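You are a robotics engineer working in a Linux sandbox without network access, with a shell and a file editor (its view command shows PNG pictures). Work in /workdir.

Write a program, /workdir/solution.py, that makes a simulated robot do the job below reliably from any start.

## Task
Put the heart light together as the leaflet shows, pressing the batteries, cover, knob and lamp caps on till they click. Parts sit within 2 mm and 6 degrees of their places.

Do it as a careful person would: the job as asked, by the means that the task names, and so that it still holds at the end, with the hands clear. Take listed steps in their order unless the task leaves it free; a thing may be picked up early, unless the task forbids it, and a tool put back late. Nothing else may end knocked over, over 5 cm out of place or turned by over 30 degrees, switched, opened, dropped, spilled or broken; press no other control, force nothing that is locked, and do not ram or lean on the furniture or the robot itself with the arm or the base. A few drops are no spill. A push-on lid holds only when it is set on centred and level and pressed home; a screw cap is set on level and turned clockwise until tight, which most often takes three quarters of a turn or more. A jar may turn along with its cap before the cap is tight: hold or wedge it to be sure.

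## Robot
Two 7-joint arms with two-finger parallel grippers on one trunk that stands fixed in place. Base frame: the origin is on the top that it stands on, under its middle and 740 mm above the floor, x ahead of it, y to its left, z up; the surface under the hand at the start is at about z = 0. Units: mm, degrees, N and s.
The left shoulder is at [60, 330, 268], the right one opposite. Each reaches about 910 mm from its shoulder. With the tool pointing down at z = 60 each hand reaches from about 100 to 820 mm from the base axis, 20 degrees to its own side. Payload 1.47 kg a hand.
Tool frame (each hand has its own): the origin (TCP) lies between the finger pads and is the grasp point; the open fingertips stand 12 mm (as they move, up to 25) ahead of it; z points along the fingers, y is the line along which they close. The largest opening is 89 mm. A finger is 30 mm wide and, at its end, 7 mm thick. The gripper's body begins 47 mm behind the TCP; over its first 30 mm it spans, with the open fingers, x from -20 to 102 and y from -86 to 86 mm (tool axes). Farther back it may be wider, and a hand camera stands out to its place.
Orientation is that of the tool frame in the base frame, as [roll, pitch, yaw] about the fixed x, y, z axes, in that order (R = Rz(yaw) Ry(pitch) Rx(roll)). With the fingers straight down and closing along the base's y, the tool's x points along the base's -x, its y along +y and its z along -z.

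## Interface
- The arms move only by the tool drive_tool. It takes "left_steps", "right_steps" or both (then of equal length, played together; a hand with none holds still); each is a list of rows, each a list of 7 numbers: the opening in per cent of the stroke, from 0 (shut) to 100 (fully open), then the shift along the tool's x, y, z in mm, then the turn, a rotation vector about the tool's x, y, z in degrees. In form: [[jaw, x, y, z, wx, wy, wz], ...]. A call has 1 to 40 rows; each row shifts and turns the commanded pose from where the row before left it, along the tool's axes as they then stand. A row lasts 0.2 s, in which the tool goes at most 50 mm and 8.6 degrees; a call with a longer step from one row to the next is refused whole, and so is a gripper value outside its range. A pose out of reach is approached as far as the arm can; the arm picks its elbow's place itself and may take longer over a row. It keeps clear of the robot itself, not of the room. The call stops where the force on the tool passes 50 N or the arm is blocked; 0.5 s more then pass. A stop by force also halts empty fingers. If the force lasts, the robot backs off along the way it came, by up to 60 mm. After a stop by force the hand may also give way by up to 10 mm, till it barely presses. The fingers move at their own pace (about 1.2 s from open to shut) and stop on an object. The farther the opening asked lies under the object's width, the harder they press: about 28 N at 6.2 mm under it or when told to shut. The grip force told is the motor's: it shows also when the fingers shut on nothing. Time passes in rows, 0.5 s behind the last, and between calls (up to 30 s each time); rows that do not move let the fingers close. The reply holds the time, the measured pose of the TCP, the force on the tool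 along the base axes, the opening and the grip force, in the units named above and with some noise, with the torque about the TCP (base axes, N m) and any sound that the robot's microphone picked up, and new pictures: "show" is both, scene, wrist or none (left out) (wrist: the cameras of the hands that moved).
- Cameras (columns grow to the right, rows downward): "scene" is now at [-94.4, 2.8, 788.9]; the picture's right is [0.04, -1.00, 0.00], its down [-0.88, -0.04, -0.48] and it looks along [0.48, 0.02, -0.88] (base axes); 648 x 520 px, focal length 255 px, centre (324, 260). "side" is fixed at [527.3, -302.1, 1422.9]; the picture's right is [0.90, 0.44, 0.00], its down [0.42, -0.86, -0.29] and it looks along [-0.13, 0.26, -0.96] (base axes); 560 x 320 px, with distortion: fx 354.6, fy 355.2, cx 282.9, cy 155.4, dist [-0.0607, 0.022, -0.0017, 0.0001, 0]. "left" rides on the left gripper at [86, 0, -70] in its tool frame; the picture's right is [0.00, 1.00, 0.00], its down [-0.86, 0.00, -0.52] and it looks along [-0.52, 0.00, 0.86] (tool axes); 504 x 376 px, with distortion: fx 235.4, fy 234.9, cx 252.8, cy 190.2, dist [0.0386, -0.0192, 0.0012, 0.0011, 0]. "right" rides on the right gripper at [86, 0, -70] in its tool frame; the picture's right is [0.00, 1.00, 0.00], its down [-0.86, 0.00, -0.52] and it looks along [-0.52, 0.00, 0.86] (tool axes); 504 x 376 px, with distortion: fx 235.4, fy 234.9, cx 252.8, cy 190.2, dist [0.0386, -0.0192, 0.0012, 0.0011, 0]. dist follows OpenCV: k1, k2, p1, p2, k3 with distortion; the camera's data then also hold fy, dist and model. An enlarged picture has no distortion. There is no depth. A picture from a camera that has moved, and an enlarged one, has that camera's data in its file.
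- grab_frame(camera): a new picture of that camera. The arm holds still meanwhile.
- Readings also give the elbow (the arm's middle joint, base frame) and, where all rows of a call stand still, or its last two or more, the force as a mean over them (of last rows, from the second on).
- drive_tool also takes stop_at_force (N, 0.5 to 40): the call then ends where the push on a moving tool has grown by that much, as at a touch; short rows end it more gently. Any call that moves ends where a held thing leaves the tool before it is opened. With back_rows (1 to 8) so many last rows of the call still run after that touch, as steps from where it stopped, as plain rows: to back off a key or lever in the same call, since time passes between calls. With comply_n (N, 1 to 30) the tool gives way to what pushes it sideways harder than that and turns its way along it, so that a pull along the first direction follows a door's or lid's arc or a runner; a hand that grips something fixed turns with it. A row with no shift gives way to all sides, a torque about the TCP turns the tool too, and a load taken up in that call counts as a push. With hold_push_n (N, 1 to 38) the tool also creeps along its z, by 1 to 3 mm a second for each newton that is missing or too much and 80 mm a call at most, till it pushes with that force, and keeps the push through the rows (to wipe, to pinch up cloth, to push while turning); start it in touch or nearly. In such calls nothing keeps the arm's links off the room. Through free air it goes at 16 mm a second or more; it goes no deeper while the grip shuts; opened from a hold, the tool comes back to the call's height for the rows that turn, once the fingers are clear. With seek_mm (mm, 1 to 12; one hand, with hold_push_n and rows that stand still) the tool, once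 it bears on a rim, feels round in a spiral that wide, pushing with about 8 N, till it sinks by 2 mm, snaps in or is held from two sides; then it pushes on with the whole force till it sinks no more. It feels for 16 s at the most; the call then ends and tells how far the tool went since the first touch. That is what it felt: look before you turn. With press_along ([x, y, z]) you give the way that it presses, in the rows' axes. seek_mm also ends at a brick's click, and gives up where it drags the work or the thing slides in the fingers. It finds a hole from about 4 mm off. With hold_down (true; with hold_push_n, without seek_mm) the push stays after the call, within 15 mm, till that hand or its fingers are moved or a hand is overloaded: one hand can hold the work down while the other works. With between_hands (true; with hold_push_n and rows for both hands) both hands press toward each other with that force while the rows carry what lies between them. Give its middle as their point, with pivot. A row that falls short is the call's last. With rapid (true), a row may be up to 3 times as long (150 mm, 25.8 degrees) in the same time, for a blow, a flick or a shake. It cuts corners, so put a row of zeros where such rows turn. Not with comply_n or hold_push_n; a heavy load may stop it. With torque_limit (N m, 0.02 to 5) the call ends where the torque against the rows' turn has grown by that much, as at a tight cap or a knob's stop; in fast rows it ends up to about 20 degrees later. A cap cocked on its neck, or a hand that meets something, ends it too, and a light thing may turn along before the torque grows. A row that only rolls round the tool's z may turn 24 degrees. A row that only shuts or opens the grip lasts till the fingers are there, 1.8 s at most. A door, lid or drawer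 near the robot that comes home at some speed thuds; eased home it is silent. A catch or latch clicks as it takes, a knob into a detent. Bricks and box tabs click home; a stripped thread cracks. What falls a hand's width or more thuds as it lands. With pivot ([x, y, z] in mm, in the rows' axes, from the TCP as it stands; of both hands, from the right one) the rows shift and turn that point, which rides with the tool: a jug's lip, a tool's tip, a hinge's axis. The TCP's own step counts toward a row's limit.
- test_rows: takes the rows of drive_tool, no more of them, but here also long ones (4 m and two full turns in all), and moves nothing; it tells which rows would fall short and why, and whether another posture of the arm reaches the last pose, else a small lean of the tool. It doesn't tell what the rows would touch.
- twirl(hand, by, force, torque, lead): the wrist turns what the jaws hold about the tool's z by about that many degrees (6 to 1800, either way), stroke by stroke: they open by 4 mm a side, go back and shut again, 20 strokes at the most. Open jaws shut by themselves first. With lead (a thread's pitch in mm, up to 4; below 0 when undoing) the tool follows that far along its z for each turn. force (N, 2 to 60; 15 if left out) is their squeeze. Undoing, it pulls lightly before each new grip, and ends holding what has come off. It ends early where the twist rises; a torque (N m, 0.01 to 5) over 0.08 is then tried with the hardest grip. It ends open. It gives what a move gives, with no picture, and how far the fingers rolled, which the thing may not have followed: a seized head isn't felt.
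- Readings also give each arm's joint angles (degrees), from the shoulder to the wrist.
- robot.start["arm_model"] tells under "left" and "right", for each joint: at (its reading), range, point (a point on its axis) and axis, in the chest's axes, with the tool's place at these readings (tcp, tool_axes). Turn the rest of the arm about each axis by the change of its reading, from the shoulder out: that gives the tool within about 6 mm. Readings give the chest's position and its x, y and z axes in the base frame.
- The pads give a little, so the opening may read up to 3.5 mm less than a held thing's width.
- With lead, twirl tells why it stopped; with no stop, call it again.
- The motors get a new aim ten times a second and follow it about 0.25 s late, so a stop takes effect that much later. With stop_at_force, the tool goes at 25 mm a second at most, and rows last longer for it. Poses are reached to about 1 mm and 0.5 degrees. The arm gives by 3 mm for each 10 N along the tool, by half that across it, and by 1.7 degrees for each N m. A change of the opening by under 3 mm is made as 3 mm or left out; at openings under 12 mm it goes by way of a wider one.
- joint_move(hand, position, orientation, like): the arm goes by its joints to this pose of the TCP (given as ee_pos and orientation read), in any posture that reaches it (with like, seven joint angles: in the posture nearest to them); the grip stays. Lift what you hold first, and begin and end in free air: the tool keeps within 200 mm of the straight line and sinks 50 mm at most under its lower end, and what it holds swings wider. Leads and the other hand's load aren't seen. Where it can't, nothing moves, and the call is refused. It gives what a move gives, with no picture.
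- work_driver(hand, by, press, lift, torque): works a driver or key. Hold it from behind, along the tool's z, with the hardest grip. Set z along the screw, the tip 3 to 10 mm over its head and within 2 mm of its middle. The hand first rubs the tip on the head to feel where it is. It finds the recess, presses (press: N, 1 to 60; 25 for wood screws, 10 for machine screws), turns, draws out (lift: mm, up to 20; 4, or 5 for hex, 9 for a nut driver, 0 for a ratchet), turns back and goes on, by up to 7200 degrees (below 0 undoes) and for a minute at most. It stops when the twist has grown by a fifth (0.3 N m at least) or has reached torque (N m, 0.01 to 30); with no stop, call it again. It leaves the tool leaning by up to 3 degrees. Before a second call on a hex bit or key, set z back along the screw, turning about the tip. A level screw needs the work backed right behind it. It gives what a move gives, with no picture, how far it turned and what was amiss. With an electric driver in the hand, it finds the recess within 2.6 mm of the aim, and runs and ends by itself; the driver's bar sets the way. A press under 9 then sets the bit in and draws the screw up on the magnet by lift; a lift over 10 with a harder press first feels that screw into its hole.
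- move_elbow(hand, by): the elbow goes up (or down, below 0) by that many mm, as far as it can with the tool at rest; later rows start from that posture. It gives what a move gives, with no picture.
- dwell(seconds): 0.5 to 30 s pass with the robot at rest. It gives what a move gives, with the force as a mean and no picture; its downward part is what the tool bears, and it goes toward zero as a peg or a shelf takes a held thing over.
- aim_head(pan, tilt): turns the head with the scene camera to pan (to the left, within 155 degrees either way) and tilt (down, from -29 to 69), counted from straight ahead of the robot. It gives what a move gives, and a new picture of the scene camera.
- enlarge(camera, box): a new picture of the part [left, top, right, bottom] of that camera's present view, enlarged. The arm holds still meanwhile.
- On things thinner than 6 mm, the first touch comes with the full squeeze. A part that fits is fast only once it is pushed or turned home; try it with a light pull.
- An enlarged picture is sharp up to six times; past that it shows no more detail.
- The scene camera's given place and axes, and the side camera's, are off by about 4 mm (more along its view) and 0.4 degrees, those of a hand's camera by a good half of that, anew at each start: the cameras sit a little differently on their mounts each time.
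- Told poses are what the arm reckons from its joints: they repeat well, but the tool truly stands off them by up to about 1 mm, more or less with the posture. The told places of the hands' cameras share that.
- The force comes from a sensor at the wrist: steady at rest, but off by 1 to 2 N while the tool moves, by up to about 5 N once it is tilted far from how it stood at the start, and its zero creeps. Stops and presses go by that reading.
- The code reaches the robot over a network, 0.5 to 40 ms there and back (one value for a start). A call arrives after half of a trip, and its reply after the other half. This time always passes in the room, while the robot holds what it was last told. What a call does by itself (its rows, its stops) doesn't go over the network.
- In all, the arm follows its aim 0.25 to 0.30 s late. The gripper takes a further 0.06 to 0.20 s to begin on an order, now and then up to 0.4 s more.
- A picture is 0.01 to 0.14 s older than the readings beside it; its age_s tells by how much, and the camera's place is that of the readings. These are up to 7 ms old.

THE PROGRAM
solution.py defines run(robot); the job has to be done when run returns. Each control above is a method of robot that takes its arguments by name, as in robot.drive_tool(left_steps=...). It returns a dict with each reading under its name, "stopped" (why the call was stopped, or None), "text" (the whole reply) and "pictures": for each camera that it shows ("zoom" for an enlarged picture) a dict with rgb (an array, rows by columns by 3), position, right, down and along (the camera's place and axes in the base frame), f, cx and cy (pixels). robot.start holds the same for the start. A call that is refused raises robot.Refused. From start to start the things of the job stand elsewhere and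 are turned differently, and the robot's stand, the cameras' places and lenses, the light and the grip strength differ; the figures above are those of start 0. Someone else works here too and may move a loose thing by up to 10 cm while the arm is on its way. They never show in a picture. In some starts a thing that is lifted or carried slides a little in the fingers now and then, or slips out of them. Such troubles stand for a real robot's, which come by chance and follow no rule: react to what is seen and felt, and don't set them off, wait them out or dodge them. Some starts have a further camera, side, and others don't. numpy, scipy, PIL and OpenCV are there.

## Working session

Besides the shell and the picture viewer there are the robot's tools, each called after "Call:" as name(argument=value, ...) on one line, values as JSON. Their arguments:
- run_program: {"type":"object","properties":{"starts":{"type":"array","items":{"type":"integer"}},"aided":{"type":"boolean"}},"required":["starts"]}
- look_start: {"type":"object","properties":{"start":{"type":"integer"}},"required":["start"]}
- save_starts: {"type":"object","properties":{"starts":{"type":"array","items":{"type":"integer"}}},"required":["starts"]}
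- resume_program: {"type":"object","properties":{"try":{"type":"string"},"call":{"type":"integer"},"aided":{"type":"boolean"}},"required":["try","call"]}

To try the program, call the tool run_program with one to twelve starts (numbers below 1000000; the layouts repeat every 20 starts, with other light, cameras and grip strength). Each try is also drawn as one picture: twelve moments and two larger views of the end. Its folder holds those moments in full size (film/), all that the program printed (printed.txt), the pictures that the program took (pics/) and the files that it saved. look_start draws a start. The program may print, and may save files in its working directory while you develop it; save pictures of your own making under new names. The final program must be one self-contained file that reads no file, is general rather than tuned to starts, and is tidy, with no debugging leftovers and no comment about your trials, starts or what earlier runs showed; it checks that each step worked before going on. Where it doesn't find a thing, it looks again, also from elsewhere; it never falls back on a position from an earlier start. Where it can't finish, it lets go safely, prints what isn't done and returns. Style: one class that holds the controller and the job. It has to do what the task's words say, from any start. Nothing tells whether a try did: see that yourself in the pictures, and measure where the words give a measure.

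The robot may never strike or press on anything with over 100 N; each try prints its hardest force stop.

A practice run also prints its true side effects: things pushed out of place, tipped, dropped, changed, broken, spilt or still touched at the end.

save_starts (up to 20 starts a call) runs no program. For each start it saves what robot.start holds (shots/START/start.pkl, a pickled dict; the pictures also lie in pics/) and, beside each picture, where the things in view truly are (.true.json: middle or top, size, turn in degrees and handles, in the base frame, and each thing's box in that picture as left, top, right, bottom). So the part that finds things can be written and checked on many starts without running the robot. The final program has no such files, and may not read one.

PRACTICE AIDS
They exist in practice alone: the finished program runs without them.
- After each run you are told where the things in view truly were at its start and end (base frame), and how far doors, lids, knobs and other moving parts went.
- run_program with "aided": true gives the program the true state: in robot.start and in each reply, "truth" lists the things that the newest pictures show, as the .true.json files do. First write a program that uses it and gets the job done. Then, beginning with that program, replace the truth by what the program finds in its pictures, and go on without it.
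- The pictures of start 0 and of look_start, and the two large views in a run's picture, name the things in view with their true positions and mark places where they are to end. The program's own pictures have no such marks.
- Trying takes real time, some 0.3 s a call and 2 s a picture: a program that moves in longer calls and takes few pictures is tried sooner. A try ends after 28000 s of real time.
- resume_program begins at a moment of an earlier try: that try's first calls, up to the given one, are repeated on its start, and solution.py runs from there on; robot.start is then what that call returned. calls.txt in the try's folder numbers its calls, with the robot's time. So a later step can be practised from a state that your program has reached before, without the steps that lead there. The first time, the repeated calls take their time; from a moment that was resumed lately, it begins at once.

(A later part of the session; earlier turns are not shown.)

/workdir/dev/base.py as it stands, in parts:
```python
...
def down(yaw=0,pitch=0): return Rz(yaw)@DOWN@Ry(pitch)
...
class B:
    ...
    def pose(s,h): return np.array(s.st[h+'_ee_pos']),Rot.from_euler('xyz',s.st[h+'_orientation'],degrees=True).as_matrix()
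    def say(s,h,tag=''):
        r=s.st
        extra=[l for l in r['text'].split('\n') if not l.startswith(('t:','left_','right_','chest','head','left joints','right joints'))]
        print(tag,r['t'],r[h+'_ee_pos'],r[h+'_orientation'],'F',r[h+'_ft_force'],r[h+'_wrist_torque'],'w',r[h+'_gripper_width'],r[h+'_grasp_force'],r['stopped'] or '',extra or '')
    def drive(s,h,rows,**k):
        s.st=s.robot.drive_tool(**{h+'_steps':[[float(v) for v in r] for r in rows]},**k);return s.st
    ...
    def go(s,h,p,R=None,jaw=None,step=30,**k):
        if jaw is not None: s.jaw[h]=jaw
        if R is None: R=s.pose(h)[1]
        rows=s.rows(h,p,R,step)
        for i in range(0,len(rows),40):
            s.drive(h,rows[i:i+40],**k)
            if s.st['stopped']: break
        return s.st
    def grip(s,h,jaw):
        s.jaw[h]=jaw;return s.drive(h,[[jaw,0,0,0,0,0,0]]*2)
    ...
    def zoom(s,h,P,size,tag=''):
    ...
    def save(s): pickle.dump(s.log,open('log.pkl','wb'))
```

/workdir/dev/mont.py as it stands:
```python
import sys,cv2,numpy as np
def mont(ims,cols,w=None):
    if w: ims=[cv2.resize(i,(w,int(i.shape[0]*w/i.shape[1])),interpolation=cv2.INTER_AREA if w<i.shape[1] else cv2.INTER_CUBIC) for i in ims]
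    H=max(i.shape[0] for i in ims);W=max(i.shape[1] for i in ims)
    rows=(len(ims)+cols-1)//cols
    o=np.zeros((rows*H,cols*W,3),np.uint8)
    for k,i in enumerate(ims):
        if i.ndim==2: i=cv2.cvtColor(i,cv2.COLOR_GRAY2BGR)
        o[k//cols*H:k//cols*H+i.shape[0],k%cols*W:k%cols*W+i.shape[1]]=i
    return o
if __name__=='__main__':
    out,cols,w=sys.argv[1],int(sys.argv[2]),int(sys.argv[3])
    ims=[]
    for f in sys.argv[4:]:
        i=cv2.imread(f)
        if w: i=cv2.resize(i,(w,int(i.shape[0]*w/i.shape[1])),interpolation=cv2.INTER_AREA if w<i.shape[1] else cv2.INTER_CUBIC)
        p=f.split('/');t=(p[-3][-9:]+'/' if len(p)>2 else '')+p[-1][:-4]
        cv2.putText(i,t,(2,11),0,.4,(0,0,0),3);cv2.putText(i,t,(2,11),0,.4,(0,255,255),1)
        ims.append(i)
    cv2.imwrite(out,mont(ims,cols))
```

View /workdir/v/a.png

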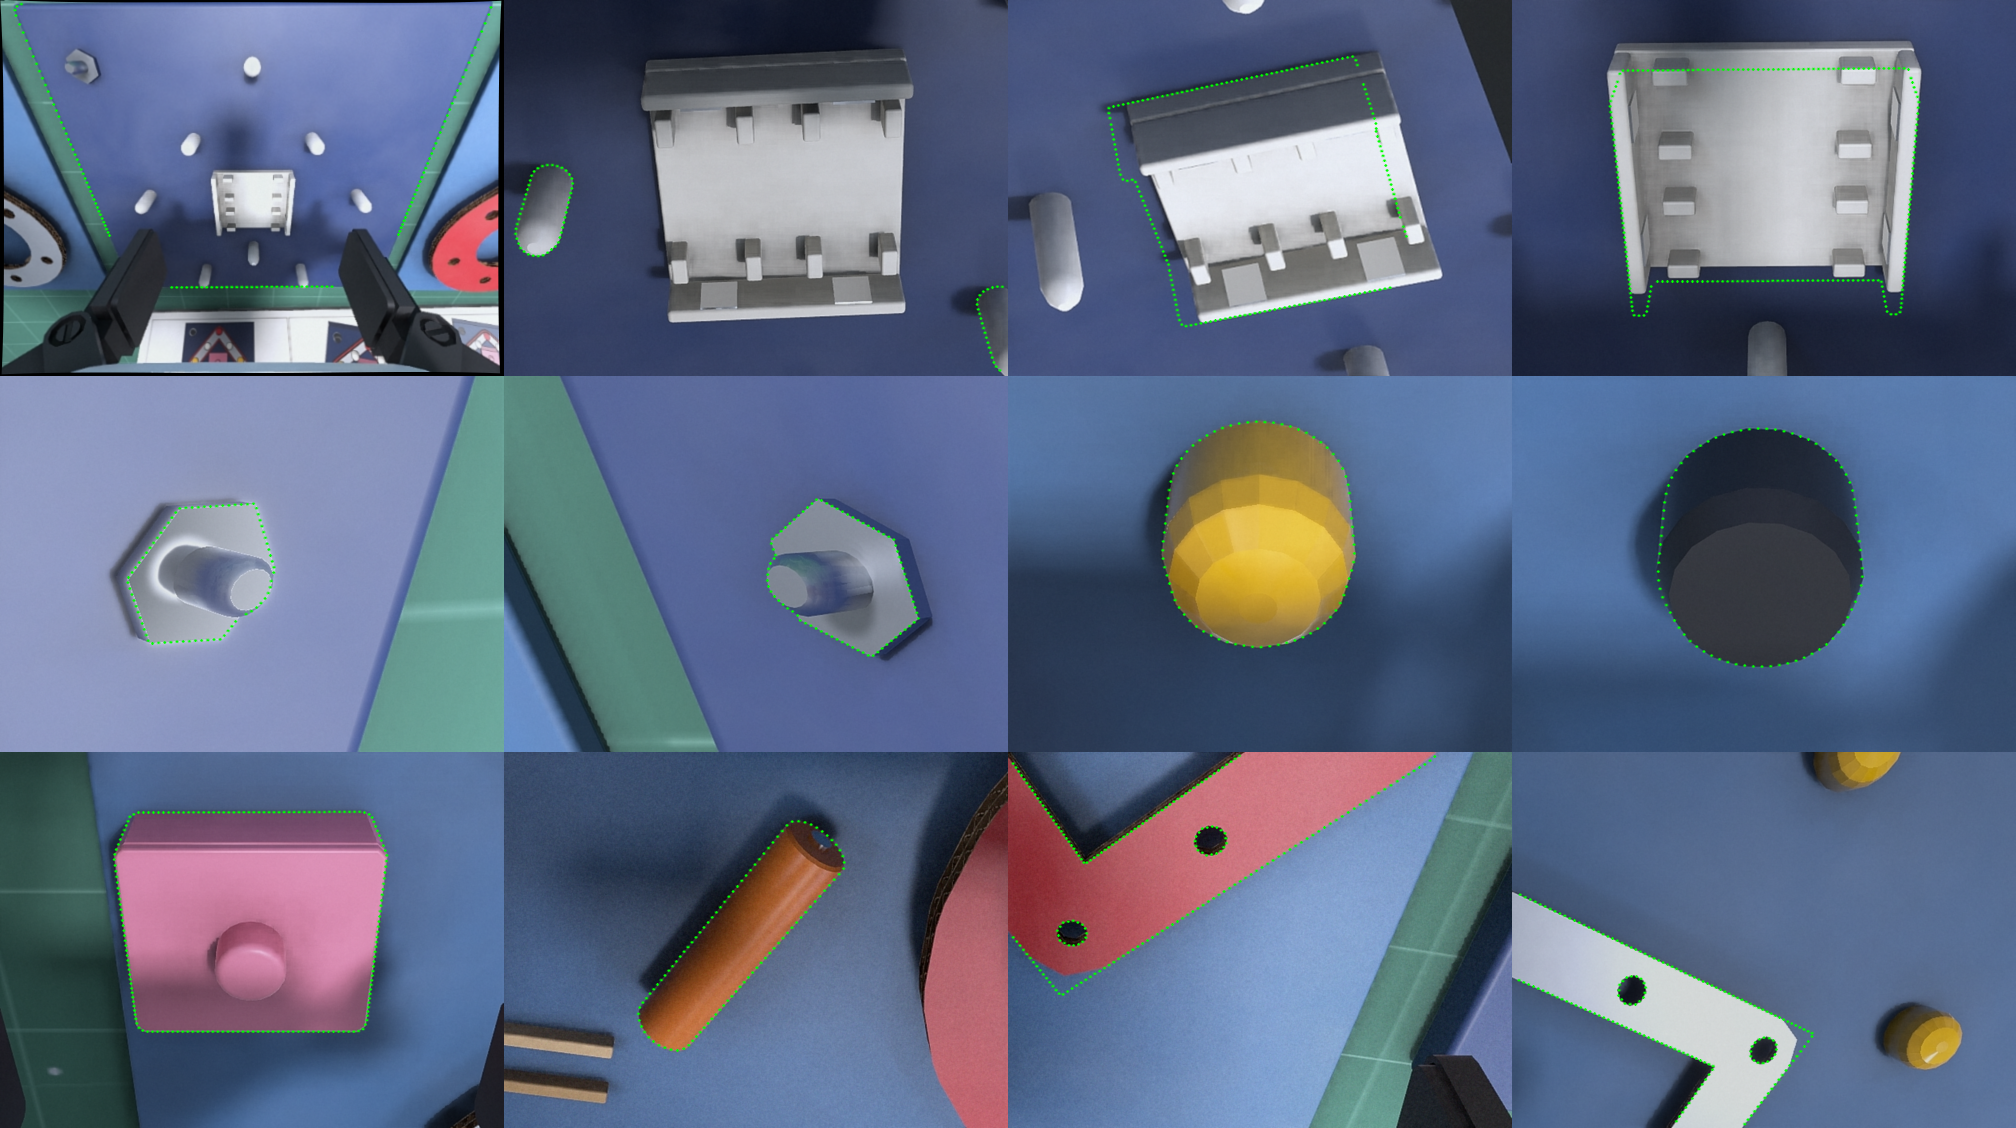

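```bash
cd /workdir
cat >> dev/base.py <<'E'
    def fk(s,h,q):
        m=s.robot.start['arm_model'][h];T=np.eye(4);ax=[];pt=[]
        for a,p,d in zip(m['axis'],m['point'],np.array(q)-m['at']):
            a=np.array(a);p=np.array(p);ax.append(T[:3,:3]@a);pt.append(T[:3,:3]@p+T[:3,3])
            G=np.eye(4);G[:3,:3]=Rot.from_rotvec(a*d,degrees=True).as_matrix();G[:3,3]=p-G[:3,:3]@p;T=T@G
        p=T[:3,:3]@m['tcp']+T[:3,3];ax=np.array(ax)
        return p+s.robot.start['chest position'],T[:3,:3]@np.array(m['tool_axes']).T,np.r_[np.radians(np.cross(ax,p-np.array(pt))).T,ax.T]
    def ik(s,h,p,R):
        sg=1 if h=='left' else -1
        az=np.degrees(np.arctan2(p[1]-330*sg,p[0]-60));rel=(np.degrees(np.arctan2(R[1,0],R[0,0]))-az+180)%360-180
        q=np.array([-sg*az,10,0,120,0,50,sg*rel],float);W=np.array([1,1,.1,1,1,1,1]);S=np.array([1,1,1,5,5,5.])
        for i in range(60):
            p0,R0,J=s.fk(h,q);e=np.r_[p-p0,Rot.from_matrix(R@R0.T).as_rotvec(degrees=True)]*S;J=J*W*S[:,None]
            d=W*(J.T@np.linalg.solve(J@J.T+.05*np.eye(6),e));q+=d*min(1,15/max(abs(d).max(),1e-9))
        return q
    def jm(s,h,p,R):
        q=s.ik(h,np.array(p,float),R)
        try:
            s.st=s.robot.joint_move(hand=h,position=[float(v) for v in p],orientation=Rot.from_matrix(R).as_euler('xyz',degrees=True).tolist(),like=q.tolist());s.say(h,'jm %s'%p);print('   ',q,s.st[h+'_joint angles'])
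        except s.robot.Refused as e: print('refused',p,q,e)
_out=open('out.txt','w')
import builtins
def print(*a): builtins.print(*a,file=_out,flush=True)
E
sed -i "s/,r\['stopped'\] or '',extra or '')/,[x[:170] for x in extra] or '')/" dev/base.py
cat > dev/e4.py <<'E'
def run(robot):
    b=B(robot);h='right'
    b.jm(h,[299,-304,120],down(-100))
    def camoff():
        c=b.zoom(h,[299,-304,16],40,'cap');p,R=b.pose(h);print('  off',R.T@(c['position']-p),Rot.from_matrix(R.T@np.c_[c['right'],c['down'],c['along']]).as_euler('xyz',degrees=True),'fk',b.fk(h,b.st[h+'_joint angles'])[0]-p)
    camoff()
    for yaw in(-180,100):
        b.go(h,[299,-304,55],down(yaw));b.say(h);camoff()
    for i in range(3): b.go(h,[299,-304,55],down(100));b.say(h,'fix')
    for i in range(2): b.drive(h,[[100,0,0,0,0,0,0]]);b.say(h,'zero')
    for d in (.2,.2,.2,.2,-.2,-.2,-.2,-.2,-.2): b.drive(h,[[100,d,0,0,0,0,0]]);b.say(h,'x%g'%d)
    def show(tag,size):
        p=b.pose(h)[0]
        b.go(h,[p[0],p[1],150]);b.zoom(h,b.pose(h)[0]-[0,0,22],size+25,tag+'hand')
        b.jm(h,[420,-100,300],down(-90))
        b.jm('left',[420,30,305],down(-90,-59));b.zoom('left',[420,-100,285],size+15,tag+'side')
        b.go('left',[420,100,305])
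        b.go(h,[420,-60,260],down(-90,75));p,R=b.pose(h);b.zoom('left',p+R[:,2]*22,size,tag+'under')
    def grab(x,y,z,yaw,w,tag,size):
        b.go(h,[x,y,z+25],down(yaw),jaw=w);b.go(h,[x,y,z],down(yaw),stop_at_force=5);b.say(h,'down')
        b.grip(h,0);b.say(h,'grip');show(tag,size)
        b.jm(h,[x,y,120],down(yaw));b.go(h,[x,y,z],down(yaw),stop_at_force=5);b.grip(h,100);b.go(h,[x,y,120])
    grab(299,-304,34,100,50,'cap',45)
    for yaw in(100,180,-100):
        b.go(h,[480,-365,55],down(yaw));b.zoom(h,[480,-365,14],40,'knob')
    grab(480,-365,34,-100,50,'knob',45)
    for yaw in(110,160,-130):
        b.go(h,[345,-377,65],down(yaw));b.zoom(h,[345,-377,20],90,'cover')
    grab(345,-377,34,-90,85,'cover',85)
    r=robot.enlarge(camera=h,box=[0,0,504,376]);print({k:v for k,v in r['pictures']['zoom'].items() if k!='rgb'},r['text'])
    r=robot.enlarge(camera=h,box=[0,0,100,376]);print({k:v for k,v in r['pictures']['zoom'].items() if k!='rgb'},r['pictures']['zoom']['rgb'].shape)
    b.save()
E
cat dev/base.py dev/e4.py > solution.py
```

```text
(no output)
```

Call:
run_program(starts=[0], aided=true)

```text
start 0: the program ran to its end; ended at 105 s after 79 calls; force stops 0; side effects: none; picture: runs/006_start0/film.png
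truly, at the start (base frame, mm): lamp board middle [400.0, 32.0, 21.0], turned -90.0 degrees; red card heart middle [419.0, 285.0, 17.0], turned -90.0 degrees; silver card heart middle [418.0, -225.0, 17.0], turned -90.0 degrees; orange battery middle [436.0, 413.0, 11.0], turned -24.0 degrees; orange battery middle [452.0, 465.0, 11.0], turned -173.0 degrees; pink battery cover middle [345.0, -377.0, 21.0], turned -90.0 degrees; black knob middle [480.0, -365.0, 14.0], turned 37.0 degrees; red lamp cap middle [156.0, 281.0, 10.0], turned 149.0 degrees; red lamp cap middle [271.0, -399.0, 16.0], turned 4.0 degrees; white lamp cap middle [305.0, -141.0, 16.0], turned -95.0 degrees; white lamp cap middle [233.0, -328.0, 16.0], turned 159.0 degrees; white lamp cap middle [176.0, 337.0, 10.0], turned 173.0 degrees; yellow lamp cap middle [283.0, -208.0, 16.0], turned 138.0 degrees; yellow lamp cap middle [284.0, 344.0, 16.0], turned 1.0 degrees; yellow lamp cap middle [299.0, -304.0, 16.0], turned -113.0 degrees; silver heart board middle [380.0, -265.0, 7.0], turned -90.0 degrees
truly, at the end (base frame, mm): lamp board middle [400.0, 32.0, 21.0], turned -90.0 degrees; red card heart middle [419.0, 285.0, 17.0], turned -90.0 degrees; silver card heart middle [418.0, -225.0, 17.0], turned -90.0 degrees; orange battery middle [436.0, 413.0, 11.0], turned -24.0 degrees; orange battery middle [452.0, 465.0, 11.0], turned -173.0 degrees; pink battery cover middle [345.0, -376.0, 21.0], turned -90.0 degrees; black knob middle [480.0, -364.0, 14.0], turned 37.0 degrees; red lamp cap middle [156.0, 281.0, 10.0], turned 149.0 degrees; red lamp cap middle [271.0, -399.0, 16.0], turned 4.0 degrees; white lamp cap middle [305.0, -141.0, 16.0], turned -95.0 degrees; white lamp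 cap middle [233.0, -328.0, 16.0], turned 159.0 degrees; white lamp cap middle [218.0, 393.0, 10.0], turned 175.0 degrees; white lamp cap middle [176.0, 337.0, 10.0], turned 173.0 degrees; yellow lamp cap middle [303.0, 447.0, 16.0], turned -117.0 degrees; yellow lamp cap middle [283.0, -208.0, 16.0], turned 138.0 degrees; yellow lamp cap middle [284.0, 344.0, 16.0], turned 1.0 degrees
```

```bash
cd /workdir; rm -f v/*; d=$(ls -d runs/* | tail -1); cat $d/out.txt; python3 - <<E
import pickle,cv2,sys
sys.path.insert(0,'dev')
from mont import mont
L=pickle.load(open('$d/log.pkl','rb'))
cv2.imwrite('v/a.png',mont([e['pic']['rgb'][...,::-1] for e in L if e['tag'][-4:] in('hand','side','nder')],3))
E
```

```text
jm [299, -304, 120] 2.1 [298.7, -304.2, 119.7] [-179.8, -0.3, 80.0] F [-0.2, 0.1, 0.0] [-0.01, -0.02, 0.0] w 88.8 0.0 
    [  6.23 -40.1    0.   169.78   0.    50.32 -73.78] [6.9, -40.0, -1.1, 169.8, -0.5, 50.3, -73.6]
  off [ 85.68   0.45 -69.15] [-31.18  -0.02  89.96] fk [ 0.    0.02 -0.25]
 4.9 [298.7, -304.5, 55.0] [179.9, 0.1, 0.1] F [-0.3, 0.0, 0.1] [-0.01, -0.04, 0.0] w 88.8 0.0 
  off [ 86.18   0.07 -69.25] [-31.15  -0.02  89.96] fk [0.36 0.09 0.  ]
 7.7 [299.7, -303.8, 55.1] [-179.9, -0.2, -80.0] F [-0.2, -0.1, 0.0] [0.01, -0.03, 0.0] w 88.8 0.2 
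  off [ 86.03  -0.63 -69.3 ] [-31.17   0.08  89.98] fk [-0.06 -0.36 -0.06]
fix 8.4 [298.8, -303.7, 55.1] [-179.9, -0.2, -79.9] F [-0.1, 0.0, 0.1] [0.0, -0.02, 0.0] w 88.8 0.0 
fix 9.2 [298.8, -303.8, 55.1] [-179.9, 0.3, -80.4] F [0.0, -0.1, 0.1] [0.02, 0.01, 0.0] w 88.8 0.1 
fix 9.9 [298.8, -303.7, 55.0] [-179.9, -0.2, -79.9] F [-0.1, -0.2, 0.1] [0.03, -0.02, 0.0] w 88.8 0.1 
zero 10.7 [298.8, -303.7, 55.0] [-179.9, -0.2, -79.9] F [-0.1, -0.2, 0.0] [0.03, -0.01, 0.0] w 88.8 0.0 
zero 11.4 [298.8, -303.7, 55.0] [-179.9, -0.2, -79.9] F [-0.1, -0.1, 0.1] [0.01, -0.01, 0.0] w 88.8 0.0 
x0.2 12.2 [298.9, -304.9, 55.1] [-179.9, -0.2, -79.9] F [0.0, 0.0, 0.0] [-0.01, 0.01, 0.0] w 88.8 0.0 
x0.2 12.9 [298.9, -304.8, 55.1] [-179.9, -0.2, -79.9] F [0.0, 0.0, 0.0] [0.0, 0.01, 0.0] w 88.8 0.1 
x0.2 13.7 [298.9, -304.8, 55.1] [-179.9, -0.2, -79.9] F [0.0, 0.0, 0.0] [0.0, 0.01, 0.0] w 88.8 0.1 
x0.2 14.4 [298.9, -304.8, 55.1] [-179.9, -0.2, -79.9] F [-0.1, -0.1, 0.0] [0.01, -0.01, 0.0] w 88.8 0.0 
x-0.2 15.2 [298.9, -304.8, 55.1] [-179.9, -0.2, -79.9] F [-0.1, -0.1, 0.0] [0.01, -0.01, -0.01] w 88.8 0.1 
x-0.2 15.9 [298.9, -304.8, 55.1] [-179.9, -0.2, -79.9] F [0.1, -0.1, 0.0] [0.01, 0.02, 0.0] w 88.8 0.0 
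x-0.2 16.7 [298.9, -304.8, 55.1] [-179.9, -0.2, -79.9] F [-0.2, -0.2, 0.1] [0.02, -0.02, -0.01] w 88.8 0.1 
x-0.2 17.4 [298.9, -304.8, 55.1] [-179.9, -0.2, -79.9] F [-0.1, -0.1, 0.0] [0.02, -0.01, 0.0] w 88.8 0.0 
x-0.2 18.2 [298.7, -303.7, 54.7] [-179.9, -0.2, -79.9] F [-0.1, 0.0, 0.0] [0.0, -0.01, 0.0] w 88.8 0.1 
down 21.0 [299.4, -303.8, 34.0] [-179.9, 0.4, -79.9] F [-0.2, -0.1, 0.0] [0.02, -0.02, 0.0] w 44.8 0.0 
grip 22.8 [299.6, -303.6, 34.1] [-179.9, 0.0, -79.9] F [-0.3, 0.0, 0.1] [0.01, -0.03, 0.0] w 0.0 21.5 
jm [420, -100, 300] 27.3 [419.8, -99.8, 300.0] [-179.9, 0.0, 90.4] F [-0.2, 0.0, -0.1] [0.0, -0.03, 0.0] w 0.0 21.3 
    [ 32.59 -10.04   0.   115.86   0.    74.19 -57.43] [30.7, -9.9, 1.7, 115.7, 0.4, 74.4, -58.0]
jm [420, 30, 305] 29.9 [420.4, 29.9, 304.9] [179.6, 58.9, 89.6] F [-0.4, 0.3, 0.9] [0.04, -0.09, 0.04] w 88.8 0.0 
    [ 19.76 -15.43  -0.31 136.43  69.91  59.29  70.01] [17.2, -15.5, 2.1, 136.4, 70.3, 59.7, 69.7]
jm [299, -304, 120] 38.6 [298.9, -304.1, 119.7] [-179.8, 0.1, -80.0] F [-0.3, 0.1, 0.0] [-0.01, -0.04, 0.0] w 0.0 21.3 
    [  6.24 -40.09   0.   169.77   0.    50.32  86.23] [5.0, -40.4, 1.3, 170.1, 1.2, 50.1, 85.2]
down 56.1 [479.9, -365.2, 33.3] [-179.9, 0.3, 80.0] F [-0.3, -0.2, 0.1] [0.03, -0.05, 0.0] w 44.8 0.1 
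grip 57.6 [480.1, -364.9, 34.3] [-180.0, 0.3, 80.0] F [-0.2, -0.1, 0.0] [0.02, -0.02, 0.0] w 22.1 28.3 
jm [420, -100, 300] 60.9 [420.0, -99.7, 300.2] [179.9, 0.0, 90.0] F [-0.1, -0.2, 0.0] [0.02, -0.01, 0.0] w 22.1 28.3 
    [ 32.59 -10.04   0.   115.86   0.    74.19 -57.43] [31.0, -10.1, 1.5, 115.9, 0.2, 74.1, -57.6]
jm [420, 30, 305] 61.8 [419.6, 30.2, 304.9] [179.8, 58.8, 89.7] F [-0.6, 0.4, 0.9] [0.05, -0.1, 0.07] w 88.8 0.0 
    [ 19.76 -15.43  -0.31 136.43  69.91  59.29  70.01] [17.0, -15.5, 2.3, 136.4, 70.2, 59.9, 69.8]
jm [480, -365, 120] 68.0 [479.7, -365.7, 120.4] [179.9, 0.0, 80.1] F [-0.3, 0.2, -0.2] [-0.02, -0.04, 0.0] w 22.1 28.0 
    [ -4.74   0.07   0.   136.23   0.01  43.71 -84.76] [2.0, -0.1, -6.9, 136.4, 0.0, 43.6, -85.0]
down 86.8 [345.5, -376.9, 34.1] [179.9, 0.1, 89.9] F [-0.2, -0.2, 0.2] [0.03, -0.03, 0.0] w 75.9 0.0 
grip 88.4 [345.5, -376.8, 34.0] [179.9, -0.3, 90.0] F [-0.6, -0.4, 0.4] [0.04, -0.05, 0.01] w 52.9 26.6 
jm [420, -100, 300] 91.5 [419.5, -99.3, 300.3] [179.9, 0.1, 90.1] F [-0.1, -0.3, 0.1] [0.06, -0.02, 0.0] w 52.9 27.3 
    [ 32.59 -10.04   0.   115.86   0.    74.19 -57.43] [30.8, -10.1, 1.8, 115.9, 0.2, 74.2, -57.6]
jm [420, 30, 305] 92.4 [420.2, 30.1, 305.0] [179.8, 58.8, 89.7] F [-0.4, 0.4, 0.8] [0.03, -0.1, 0.04] w 88.8 0.1 
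    [ 19.76 -15.43  -0.31 136.43  69.91  59.29  70.01] [16.8, -15.4, 2.4, 136.3, 70.2, 59.9, 69.9]
jm [345, -377, 120] 98.5 [344.9, -377.2, 120.3] [179.8, 0.0, 90.1] F [-0.2, 0.0, -0.1] [0.02, -0.04, 0.0] w 52.9 27.1 
    [ -9.34 -26.67   0.   161.5    0.    45.18 -99.35] [-8.5, -26.9, -1.0, 161.7, -0.6, 45.0, -99.0]
{'position': array([ 344.8, -291.1,  189.5]), 'right': array([ 1.,  0., -0.]), 'down': array([ 0.  , -0.86,  0.52]), 'along': array([-0.  , -0.52, -0.86]), 'f': 236.5, 'cx': 253.9, 'cy': 191.2, 'age_s': 0.05} 1.00 times; it has an f, cx and cy of its own
{'position': array([ 344.9, -291.1,  189.5]), 'right': array([ 1.,  0., -0.]), 'down': array([ 0.  , -0.86,  0.52]), 'along': array([-0.  , -0.52, -0.86]), 'f': 236.5, 'cx': 256.0, 'cy': 191.2, 'age_s': 0.037} (376, 504, 3)
```

View /workdir/v/a.png

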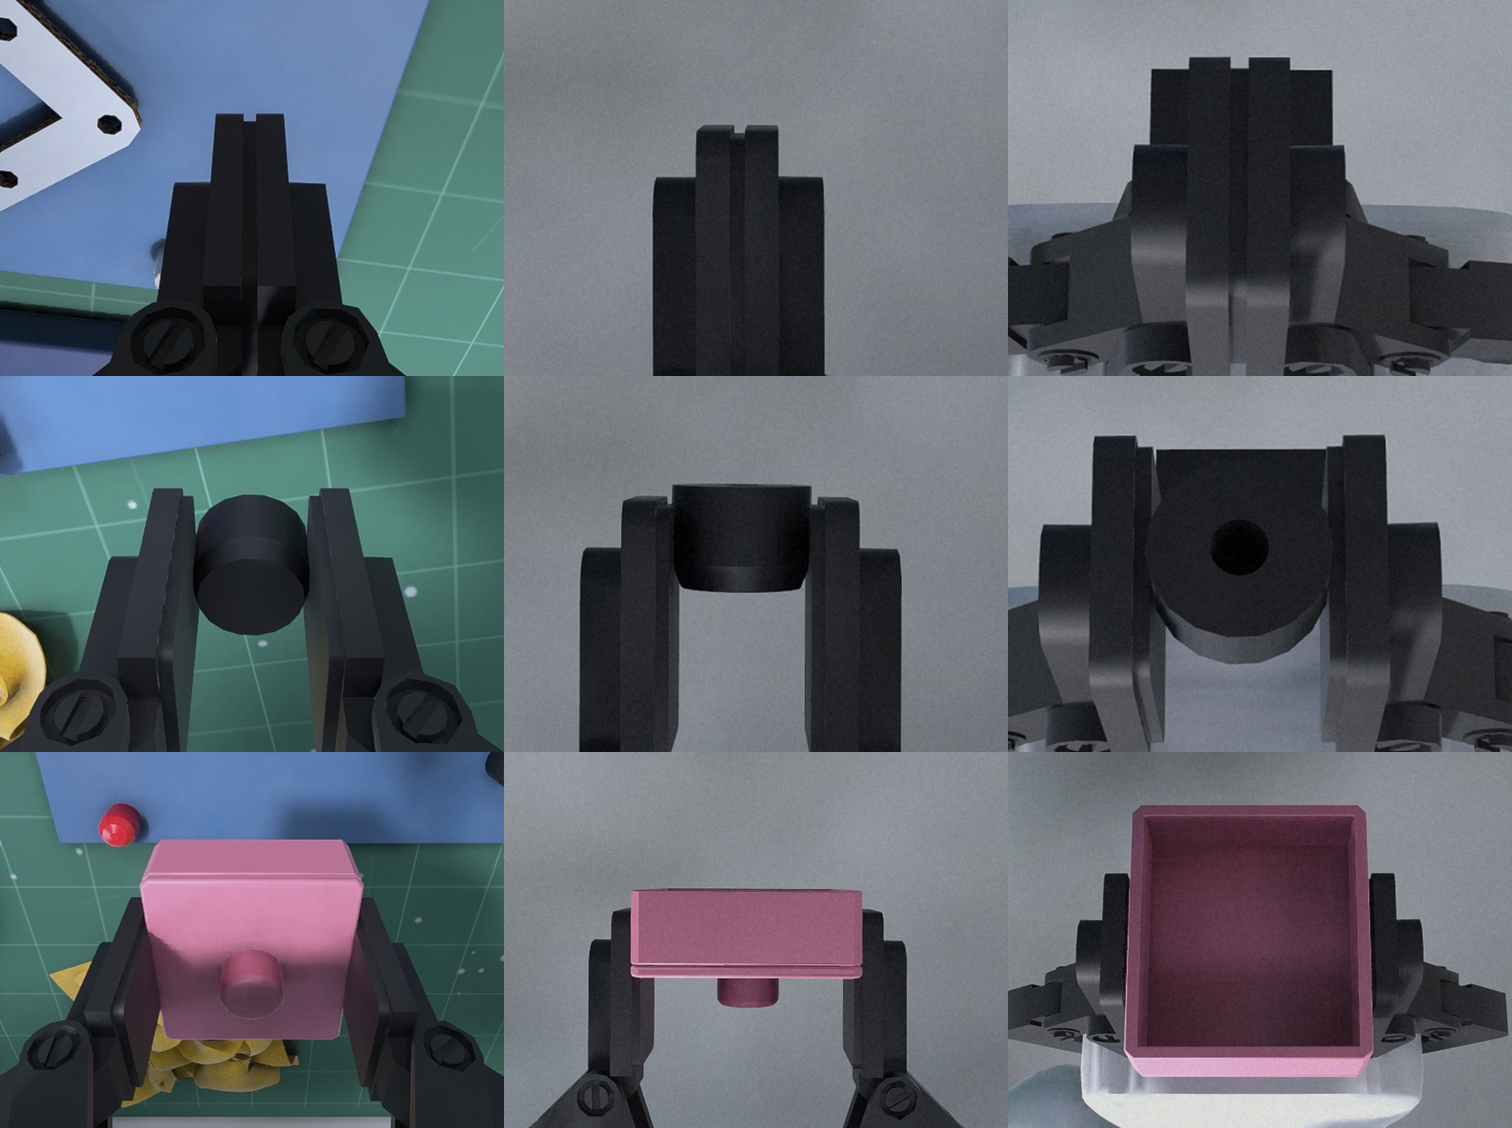

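```bash
cd /workdir; python3 - <<E
import pickle
L=pickle.load(open('runs/006_start0/log.pkl','rb'))
for e in L[:4]: print(e['tag'],e['st']['t'],[t['centre'] for t in e['truth'] if 'yellow l' in t['name']])
E
cat > dev/e5.py <<'E'
def run(robot):
    b=B(robot);h='right'
    b.jm(h,[400,-20,150],down(60))
    rng=np.random.default_rng(0)
    p=np.array([400,-20,150.]);R=down(60)
    def mv(d,w=(0,0,0),n=1,**k):
        nonlocal p,R
        d=np.array(d,float);w=np.array(w,float)
        b.drive(h,[[100,*(R.T@d/n),*(R.T@w/n)]]*n,**k);p=p+d;R=Rot.from_rotvec(w,degrees=True).as_matrix()@R
        m,Q=b.pose(h);print(d,w[2],'meas',m,'err',m-p,Rot.from_matrix(Q@R.T).as_rotvec(degrees=True))
    for i in range(12): mv([.3,0,0])
    for i in range(6): mv([-.3,0,0])
    for i in range(8): mv([0,0,-3.3])
    for i in range(3): mv([0,0,10.3]);mv([0,0,-10.3])
    for i in range(3): mv([0,0,-5.3],n=5,stop_at_force=5)
    for i in range(6): mv([0,2.3,0])
    for i in range(6): mv([0,0,0],[0,0,.2])
    print(b.st['text'])
    for hh,P,yaw,pitch in[('right',[62,232,28],-90,0),('right',[62,232,28],180,0),('right',[62,232,28],90,0),('right',[62,232,28],130,0),('right',[156,281,28],130,0),('right',[156,281,28],150,20),('right',[79,81,28],180,0),('right',[41,205,28],180,0)]:
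        m,Q=b.pose(hh);R=down(yaw,pitch)
        print(hh,P,yaw,pitch,robot.test_rows(**{hh+'_steps':[[40,*(Q.T@(P-m)),*Rot.from_matrix(Q.T@R).as_rotvec(degrees=True)]]})['text'])
E
cat dev/base.py dev/e5.py > solution.py
```

```text
cap 2.1 [[283.0, -208.0, 16.0], [284.0, 344.0, 16.0], [299.0, -304.0, 16.0]]
cap 4.9 [[283.0, -208.0, 16.0], [284.0, 344.0, 16.0], [349.0, -291.0, 16.0]]
cap 7.7 [[283.0, -208.0, 16.0], [284.0, 344.0, 16.0], [349.0, -291.0, 16.0]]
caphand 24.1 [[283.0, -208.0, 16.0], [284.0, 344.0, 16.0], [349.0, -291.0, 16.0]]
```

Call:
run_program(starts=[0], aided=true)

```text
start 0: the program ran to its end; ended at 44 s after 56 calls; force stops 0; side effects: none; picture: runs/007_start0/film.png
truly, at the start (base frame, mm): lamp board middle [400.0, 32.0, 21.0], turned -90.0 degrees; red card heart middle [419.0, 285.0, 17.0], turned -90.0 degrees; silver card heart middle [418.0, -225.0, 17.0], turned -90.0 degrees; orange battery middle [436.0, 413.0, 11.0], turned -24.0 degrees; orange battery middle [452.0, 465.0, 11.0], turned -173.0 degrees; pink battery cover middle [345.0, -377.0, 21.0], turned -90.0 degrees; black knob middle [480.0, -365.0, 14.0], turned 37.0 degrees; red lamp cap middle [156.0, 281.0, 10.0], turned 149.0 degrees; red lamp cap middle [271.0, -399.0, 16.0], turned 4.0 degrees; white lamp cap middle [305.0, -141.0, 16.0], turned -95.0 degrees; white lamp cap middle [233.0, -328.0, 16.0], turned 159.0 degrees; white lamp cap middle [176.0, 337.0, 10.0], turned 173.0 degrees; yellow lamp cap middle [283.0, -208.0, 16.0], turned 138.0 degrees; yellow lamp cap middle [284.0, 344.0, 16.0], turned 1.0 degrees; yellow lamp cap middle [299.0, -304.0, 16.0], turned -113.0 degrees; silver heart board middle [380.0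, -265.0, 7.0], turned -90.0 degrees
truly, at the end (base frame, mm): lamp board middle [400.0, 32.0, 21.0], turned -90.0 degrees; red card heart middle [419.0, 285.0, 17.0], turned -90.0 degrees; silver card heart middle [418.0, -225.0, 17.0], turned -90.0 degrees; orange battery middle [436.0, 413.0, 11.0], turned -24.0 degrees; orange battery middle [452.0, 465.0, 11.0], turned -173.0 degrees; pink battery cover middle [345.0, -377.0, 21.0], turned -90.0 degrees; black knob middle [480.0, -365.0, 14.0], turned 37.0 degrees; red lamp cap middle [156.0, 281.0, 10.0], turned 149.0 degrees; red lamp cap middle [271.0, -399.0, 16.0], turned 4.0 degrees; white lamp cap middle [305.0, -141.0, 16.0], turned -95.0 degrees; white lamp cap middle [233.0, -328.0, 16.0], turned 159.0 degrees; white lamp cap middle [218.0, 393.0, 10.0], turned 175.0 degrees; white lamp cap middle [176.0, 337.0, 10.0], turned 173.0 degrees; yellow lamp cap middle [283.0, -208.0, 16.0], turned 138.0 degrees; yellow lamp cap middle [284.0, 344.0, 16.0], turned 1.0 degrees; yellow lamp cap middle [299.0, -304.0, 16.0], turned -113.0 degrees
```

```bash
cd /workdir; d=$(ls -d runs/* | tail -1); grep -v '^left_\|^right_\|^chest' $d/out.txt
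```

```text
jm [400, -20, 150] 6.7 [400.2, -20.1, 150.2] [179.9, 0.2, -119.9] F [-0.3, -0.1, 0.2] [0.01, -0.04, 0.0] w 88.8 0.0 
    [ 42.37   3.77   0.   126.09   0.01  50.14 162.35] [36.2, 3.7, 6.1, 126.3, -0.3, 49.9, 162.4]
[0.3 0.  0. ] 0.0 meas [400.  -20.  150.1] err [-0.3  0.   0.1] [ 0.22 -0.01  0.1 ]
[0.3 0.  0. ] 0.0 meas [401.2 -20.1 150.4] err [ 0.6 -0.1  0.4] [ 0.22 -0.01  0.1 ]
[0.3 0.  0. ] 0.0 meas [401.1 -20.1 150.3] err [ 0.2 -0.1  0.3] [ 0.22 -0.01  0.1 ]
[0.3 0.  0. ] 0.0 meas [401.1 -20.1 150.3] err [-0.1 -0.1  0.3] [ 0.22 -0.01  0.1 ]
[0.3 0.  0. ] 0.0 meas [402.2 -20.  150.1] err [0.7 0.  0.1] [ 0.22 -0.01  0.1 ]
[0.3 0.  0. ] 0.0 meas [402.1 -19.9 150.1] err [0.3 0.1 0.1] [ 0.22 -0.01  0.1 ]
[0.3 0.  0. ] 0.0 meas [402.1 -19.9 150.1] err [-0.   0.1  0.1] [ 0.22 -0.01  0.1 ]
[0.3 0.  0. ] 0.0 meas [403.1 -19.8 150.2] err [0.7 0.2 0.2] [ 0.22 -0.01  0.1 ]
[0.3 0.  0. ] 0.0 meas [403.  -19.8 150.1] err [0.3 0.2 0.1] [ 0.22 -0.01  0.1 ]
[0.3 0.  0. ] 0.0 meas [403.  -19.8 150.1] err [-0.   0.2  0.1] [ 0.22 -0.01  0.1 ]
[0.3 0.  0. ] 0.0 meas [404.1 -19.9 150.1] err [0.8 0.1 0.1] [ 0.22 -0.01  0.1 ]
[0.3 0.  0. ] 0.0 meas [404.  -19.8 150.1] err [0.4 0.2 0.1] [ 0.22 -0.01  0.1 ]
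[-0.3  0.   0. ] 0.0 meas [404.  -19.8 150.1] err [0.7 0.2 0.1] [ 0.22 -0.01  0.1 ]
[-0.3  0.   0. ] 0.0 meas [404.  -19.8 150.1] err [1.  0.2 0.1] [ 0.22 -0.01  0.1 ]
[-0.3  0.   0. ] 0.0 meas [403.1 -19.7 149.8] err [ 0.4  0.3 -0.2] [ 0.22 -0.01  0.1 ]
[-0.3  0.   0. ] 0.0 meas [403.1 -19.8 149.8] err [ 0.7  0.2 -0.2] [ 0.22 -0.01  0.1 ]
[-0.3  0.   0. ] 0.0 meas [403.1 -19.8 149.8] err [ 1.   0.2 -0.2] [ 0.22 -0.01  0.1 ]
[-0.3  0.   0. ] 0.0 meas [402.  -19.8 150. ] err [0.2 0.2 0. ] [ 0.22 -0.01  0.1 ]
[ 0.   0.  -3.3] 0.0 meas [401.8 -20.  146.7] err [-0.  0.  0.] [ 0.22 -0.01  0.1 ]
[ 0.   0.  -3.3] 0.0 meas [402.2 -20.  143.4] err [0.4 0.  0. ] [ 0.22 -0.01  0.1 ]
[ 0.   0.  -3.3] 0.0 meas [402.  -19.9 139.8] err [ 0.2  0.1 -0.3] [ 0.22 -0.01  0.1 ]
[ 0.   0.  -3.3] 0.0 meas [401.9 -20.2 136.9] err [ 0.1 -0.2  0.1] [0.27 0.07 0.1 ]
[ 0.   0.  -3.3] 0.0 meas [402.  -19.8 133.4] err [ 0.2  0.2 -0.1] [ 0.22 -0.01  0.1 ]
[ 0.   0.  -3.3] 0.0 meas [402.1 -19.6 130.4] err [0.3 0.4 0.2] [ 0.22 -0.01  0.1 ]
[ 0.   0.  -3.3] 0.0 meas [402.1 -19.8 127.1] err [0.3 0.2 0.2] [ 0.22 -0.01  0.1 ]
[ 0.   0.  -3.3] 0.0 meas [402.1 -19.8 123.6] err [0.3 0.2 0. ] [ 0.22 -0.01  0.1 ]
[ 0.   0.  10.3] 0.0 meas [402.3 -20.6 133.9] err [ 0.5 -0.6  0. ] [ 0.22 -0.01  0.1 ]
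[  0.    0.  -10.3] 0.0 meas [401.8 -20.1 123.7] err [-0.  -0.1  0.1] [ 0.22 -0.01  0.1 ]
[ 0.   0.  10.3] 0.0 meas [402.  -20.1 133.7] err [ 0.2 -0.1 -0.2] [ 0.22 -0.01  0.1 ]
[  0.    0.  -10.3] 0.0 meas [402.3 -19.5 123.6] err [0.5 0.5 0. ] [ 0.22 -0.01  0.1 ]
[ 0.   0.  10.3] 0.0 meas [401.4 -20.3 133.2] err [-0.4 -0.3 -0.7] [ 0.22 -0.01  0.1 ]
[  0.    0.  -10.3] 0.0 meas [402.3 -20.1 123.6] err [ 0.5 -0.1  0. ] [ 0.22 -0.01  0.1 ]
[ 0.   0.  -5.3] 0.0 meas [402.5 -19.9 118.2] err [ 0.7  0.1 -0.1] [ 0.22 -0.01  0.1 ]
[ 0.   0.  -5.3] 0.0 meas [402.2 -19.9 112.4] err [ 0.4  0.1 -0.6] [ 0.22 -0.01  0.1 ]
[ 0.   0.  -5.3] 0.0 meas [402.6 -19.6 107.2] err [ 0.8  0.4 -0.5] [ 0.22 -0.01  0.1 ]
[0.  2.3 0. ] 0.0 meas [402.4 -17.7 107.2] err [ 0.6  0.  -0.5] [ 0.22 -0.01  0.2 ]
[0.  2.3 0. ] 0.0 meas [402.5 -15.7 106.9] err [ 0.7 -0.3 -0.8] [ 0.22 -0.01  0.1 ]
[0.  2.3 0. ] 0.0 meas [402.3 -13.3 106.8] err [ 0.5 -0.2 -0.9] [ 0.22 -0.01  0.1 ]
[0.  2.3 0. ] 0.0 meas [402.  -10.5 106.8] err [ 0.2  0.3 -0.9] [ 0.22 -0.01  0.2 ]
[0.  2.3 0. ] 0.0 meas [401.8  -8.4 106.9] err [-0.   0.1 -0.8] [ 0.22 -0.01  0.2 ]
[0.  2.3 0. ] 0.0 meas [401.9  -5.9 106.8] err [ 0.1  0.3 -0.9] [ 0.22 -0.01  0.1 ]
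[0. 0. 0.] 0.2 meas [401.9  -6.  106.7] err [ 0.1  0.2 -1. ] [ 0.22 -0.01 -0.1 ]
[0. 0. 0.] 0.2 meas [401.9  -6.  106.8] err [ 0.1  0.2 -0.9] [ 0.22 -0.01 -0.3 ]
[0. 0. 0.] 0.2 meas [401.9  -6.  106.8] err [ 0.1  0.2 -0.9] [ 0.22 -0.01  0.  ]
[0. 0. 0.] 0.2 meas [402.   -6.  106.8] err [ 0.2  0.2 -0.9] [ 0.22 -0.01 -0.2 ]
[0. 0. 0.] 0.2 meas [402.   -6.  106.7] err [ 0.2  0.2 -1. ] [ 0.22 -0.01  0.1 ]
[0. 0. 0.] 0.2 meas [402.   -6.  106.7] err [ 0.2  0.2 -1. ] [ 0.22 -0.01 -0.1 ]
t: 44.3
right joints allow a turn about the tool's z of: [10.0, -360.0]
head pan, tilt: [2.4, 61.3]
right [62, 232, 28] -90 0 right hand would fall short: row 1 (row 1: the arm would meet the robot's body; short by 303.0 mm and 109.0 degrees; no clear posture reaches the last pose from here)
right [62, 232, 28] 180 0 right hand would fall short: row 1 (row 1: the arm would meet the other arm; short by 102.0 mm and 28.0 degrees; no clear posture reaches the last pose from here)
right [62, 232, 28] 90 0 right hand would fall short: row 1 (row 1: the arm would meet the other arm; short by 103.0 mm and 7.0 degrees; no clear posture reaches the last pose from here; it does with the tool turned by [21.0, 21.0, 0.0] degrees about the base axes)
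right [62, 232, 28] 130 0 right hand would fall short: row 1 (row 1: the arm would meet the other arm; short by 101.0 mm and 16.0 degrees; no clear posture reaches the last pose from here)
right [156, 281, 28] 130 0 right hand would fall short: row 1 (row 1: the arm would meet the other arm; short by 46.0 mm and 8.0 degrees; no clear posture reaches the last pose from here; it does with the tool turned by [1.0, 15.0, 0.0] degrees about the base axes)
right [156, 281, 28] 150 20 right hand would fall short: row 1 (row 1: the arm would meet the other arm; short by 114.0 mm and 27.0 degrees; no clear posture reaches the last pose from here)
right [79, 81, 28] 180 0 every row is in reach
right [41, 205, 28] 180 0 right hand would fall short: row 1 (row 1: the arm would meet the other arm; short by 90.0 mm and 25.0 degrees; no clear posture reaches the last pose from here; it does with the tool turned by [30.0, 0.0, 0.0] degrees about the base axes)
```

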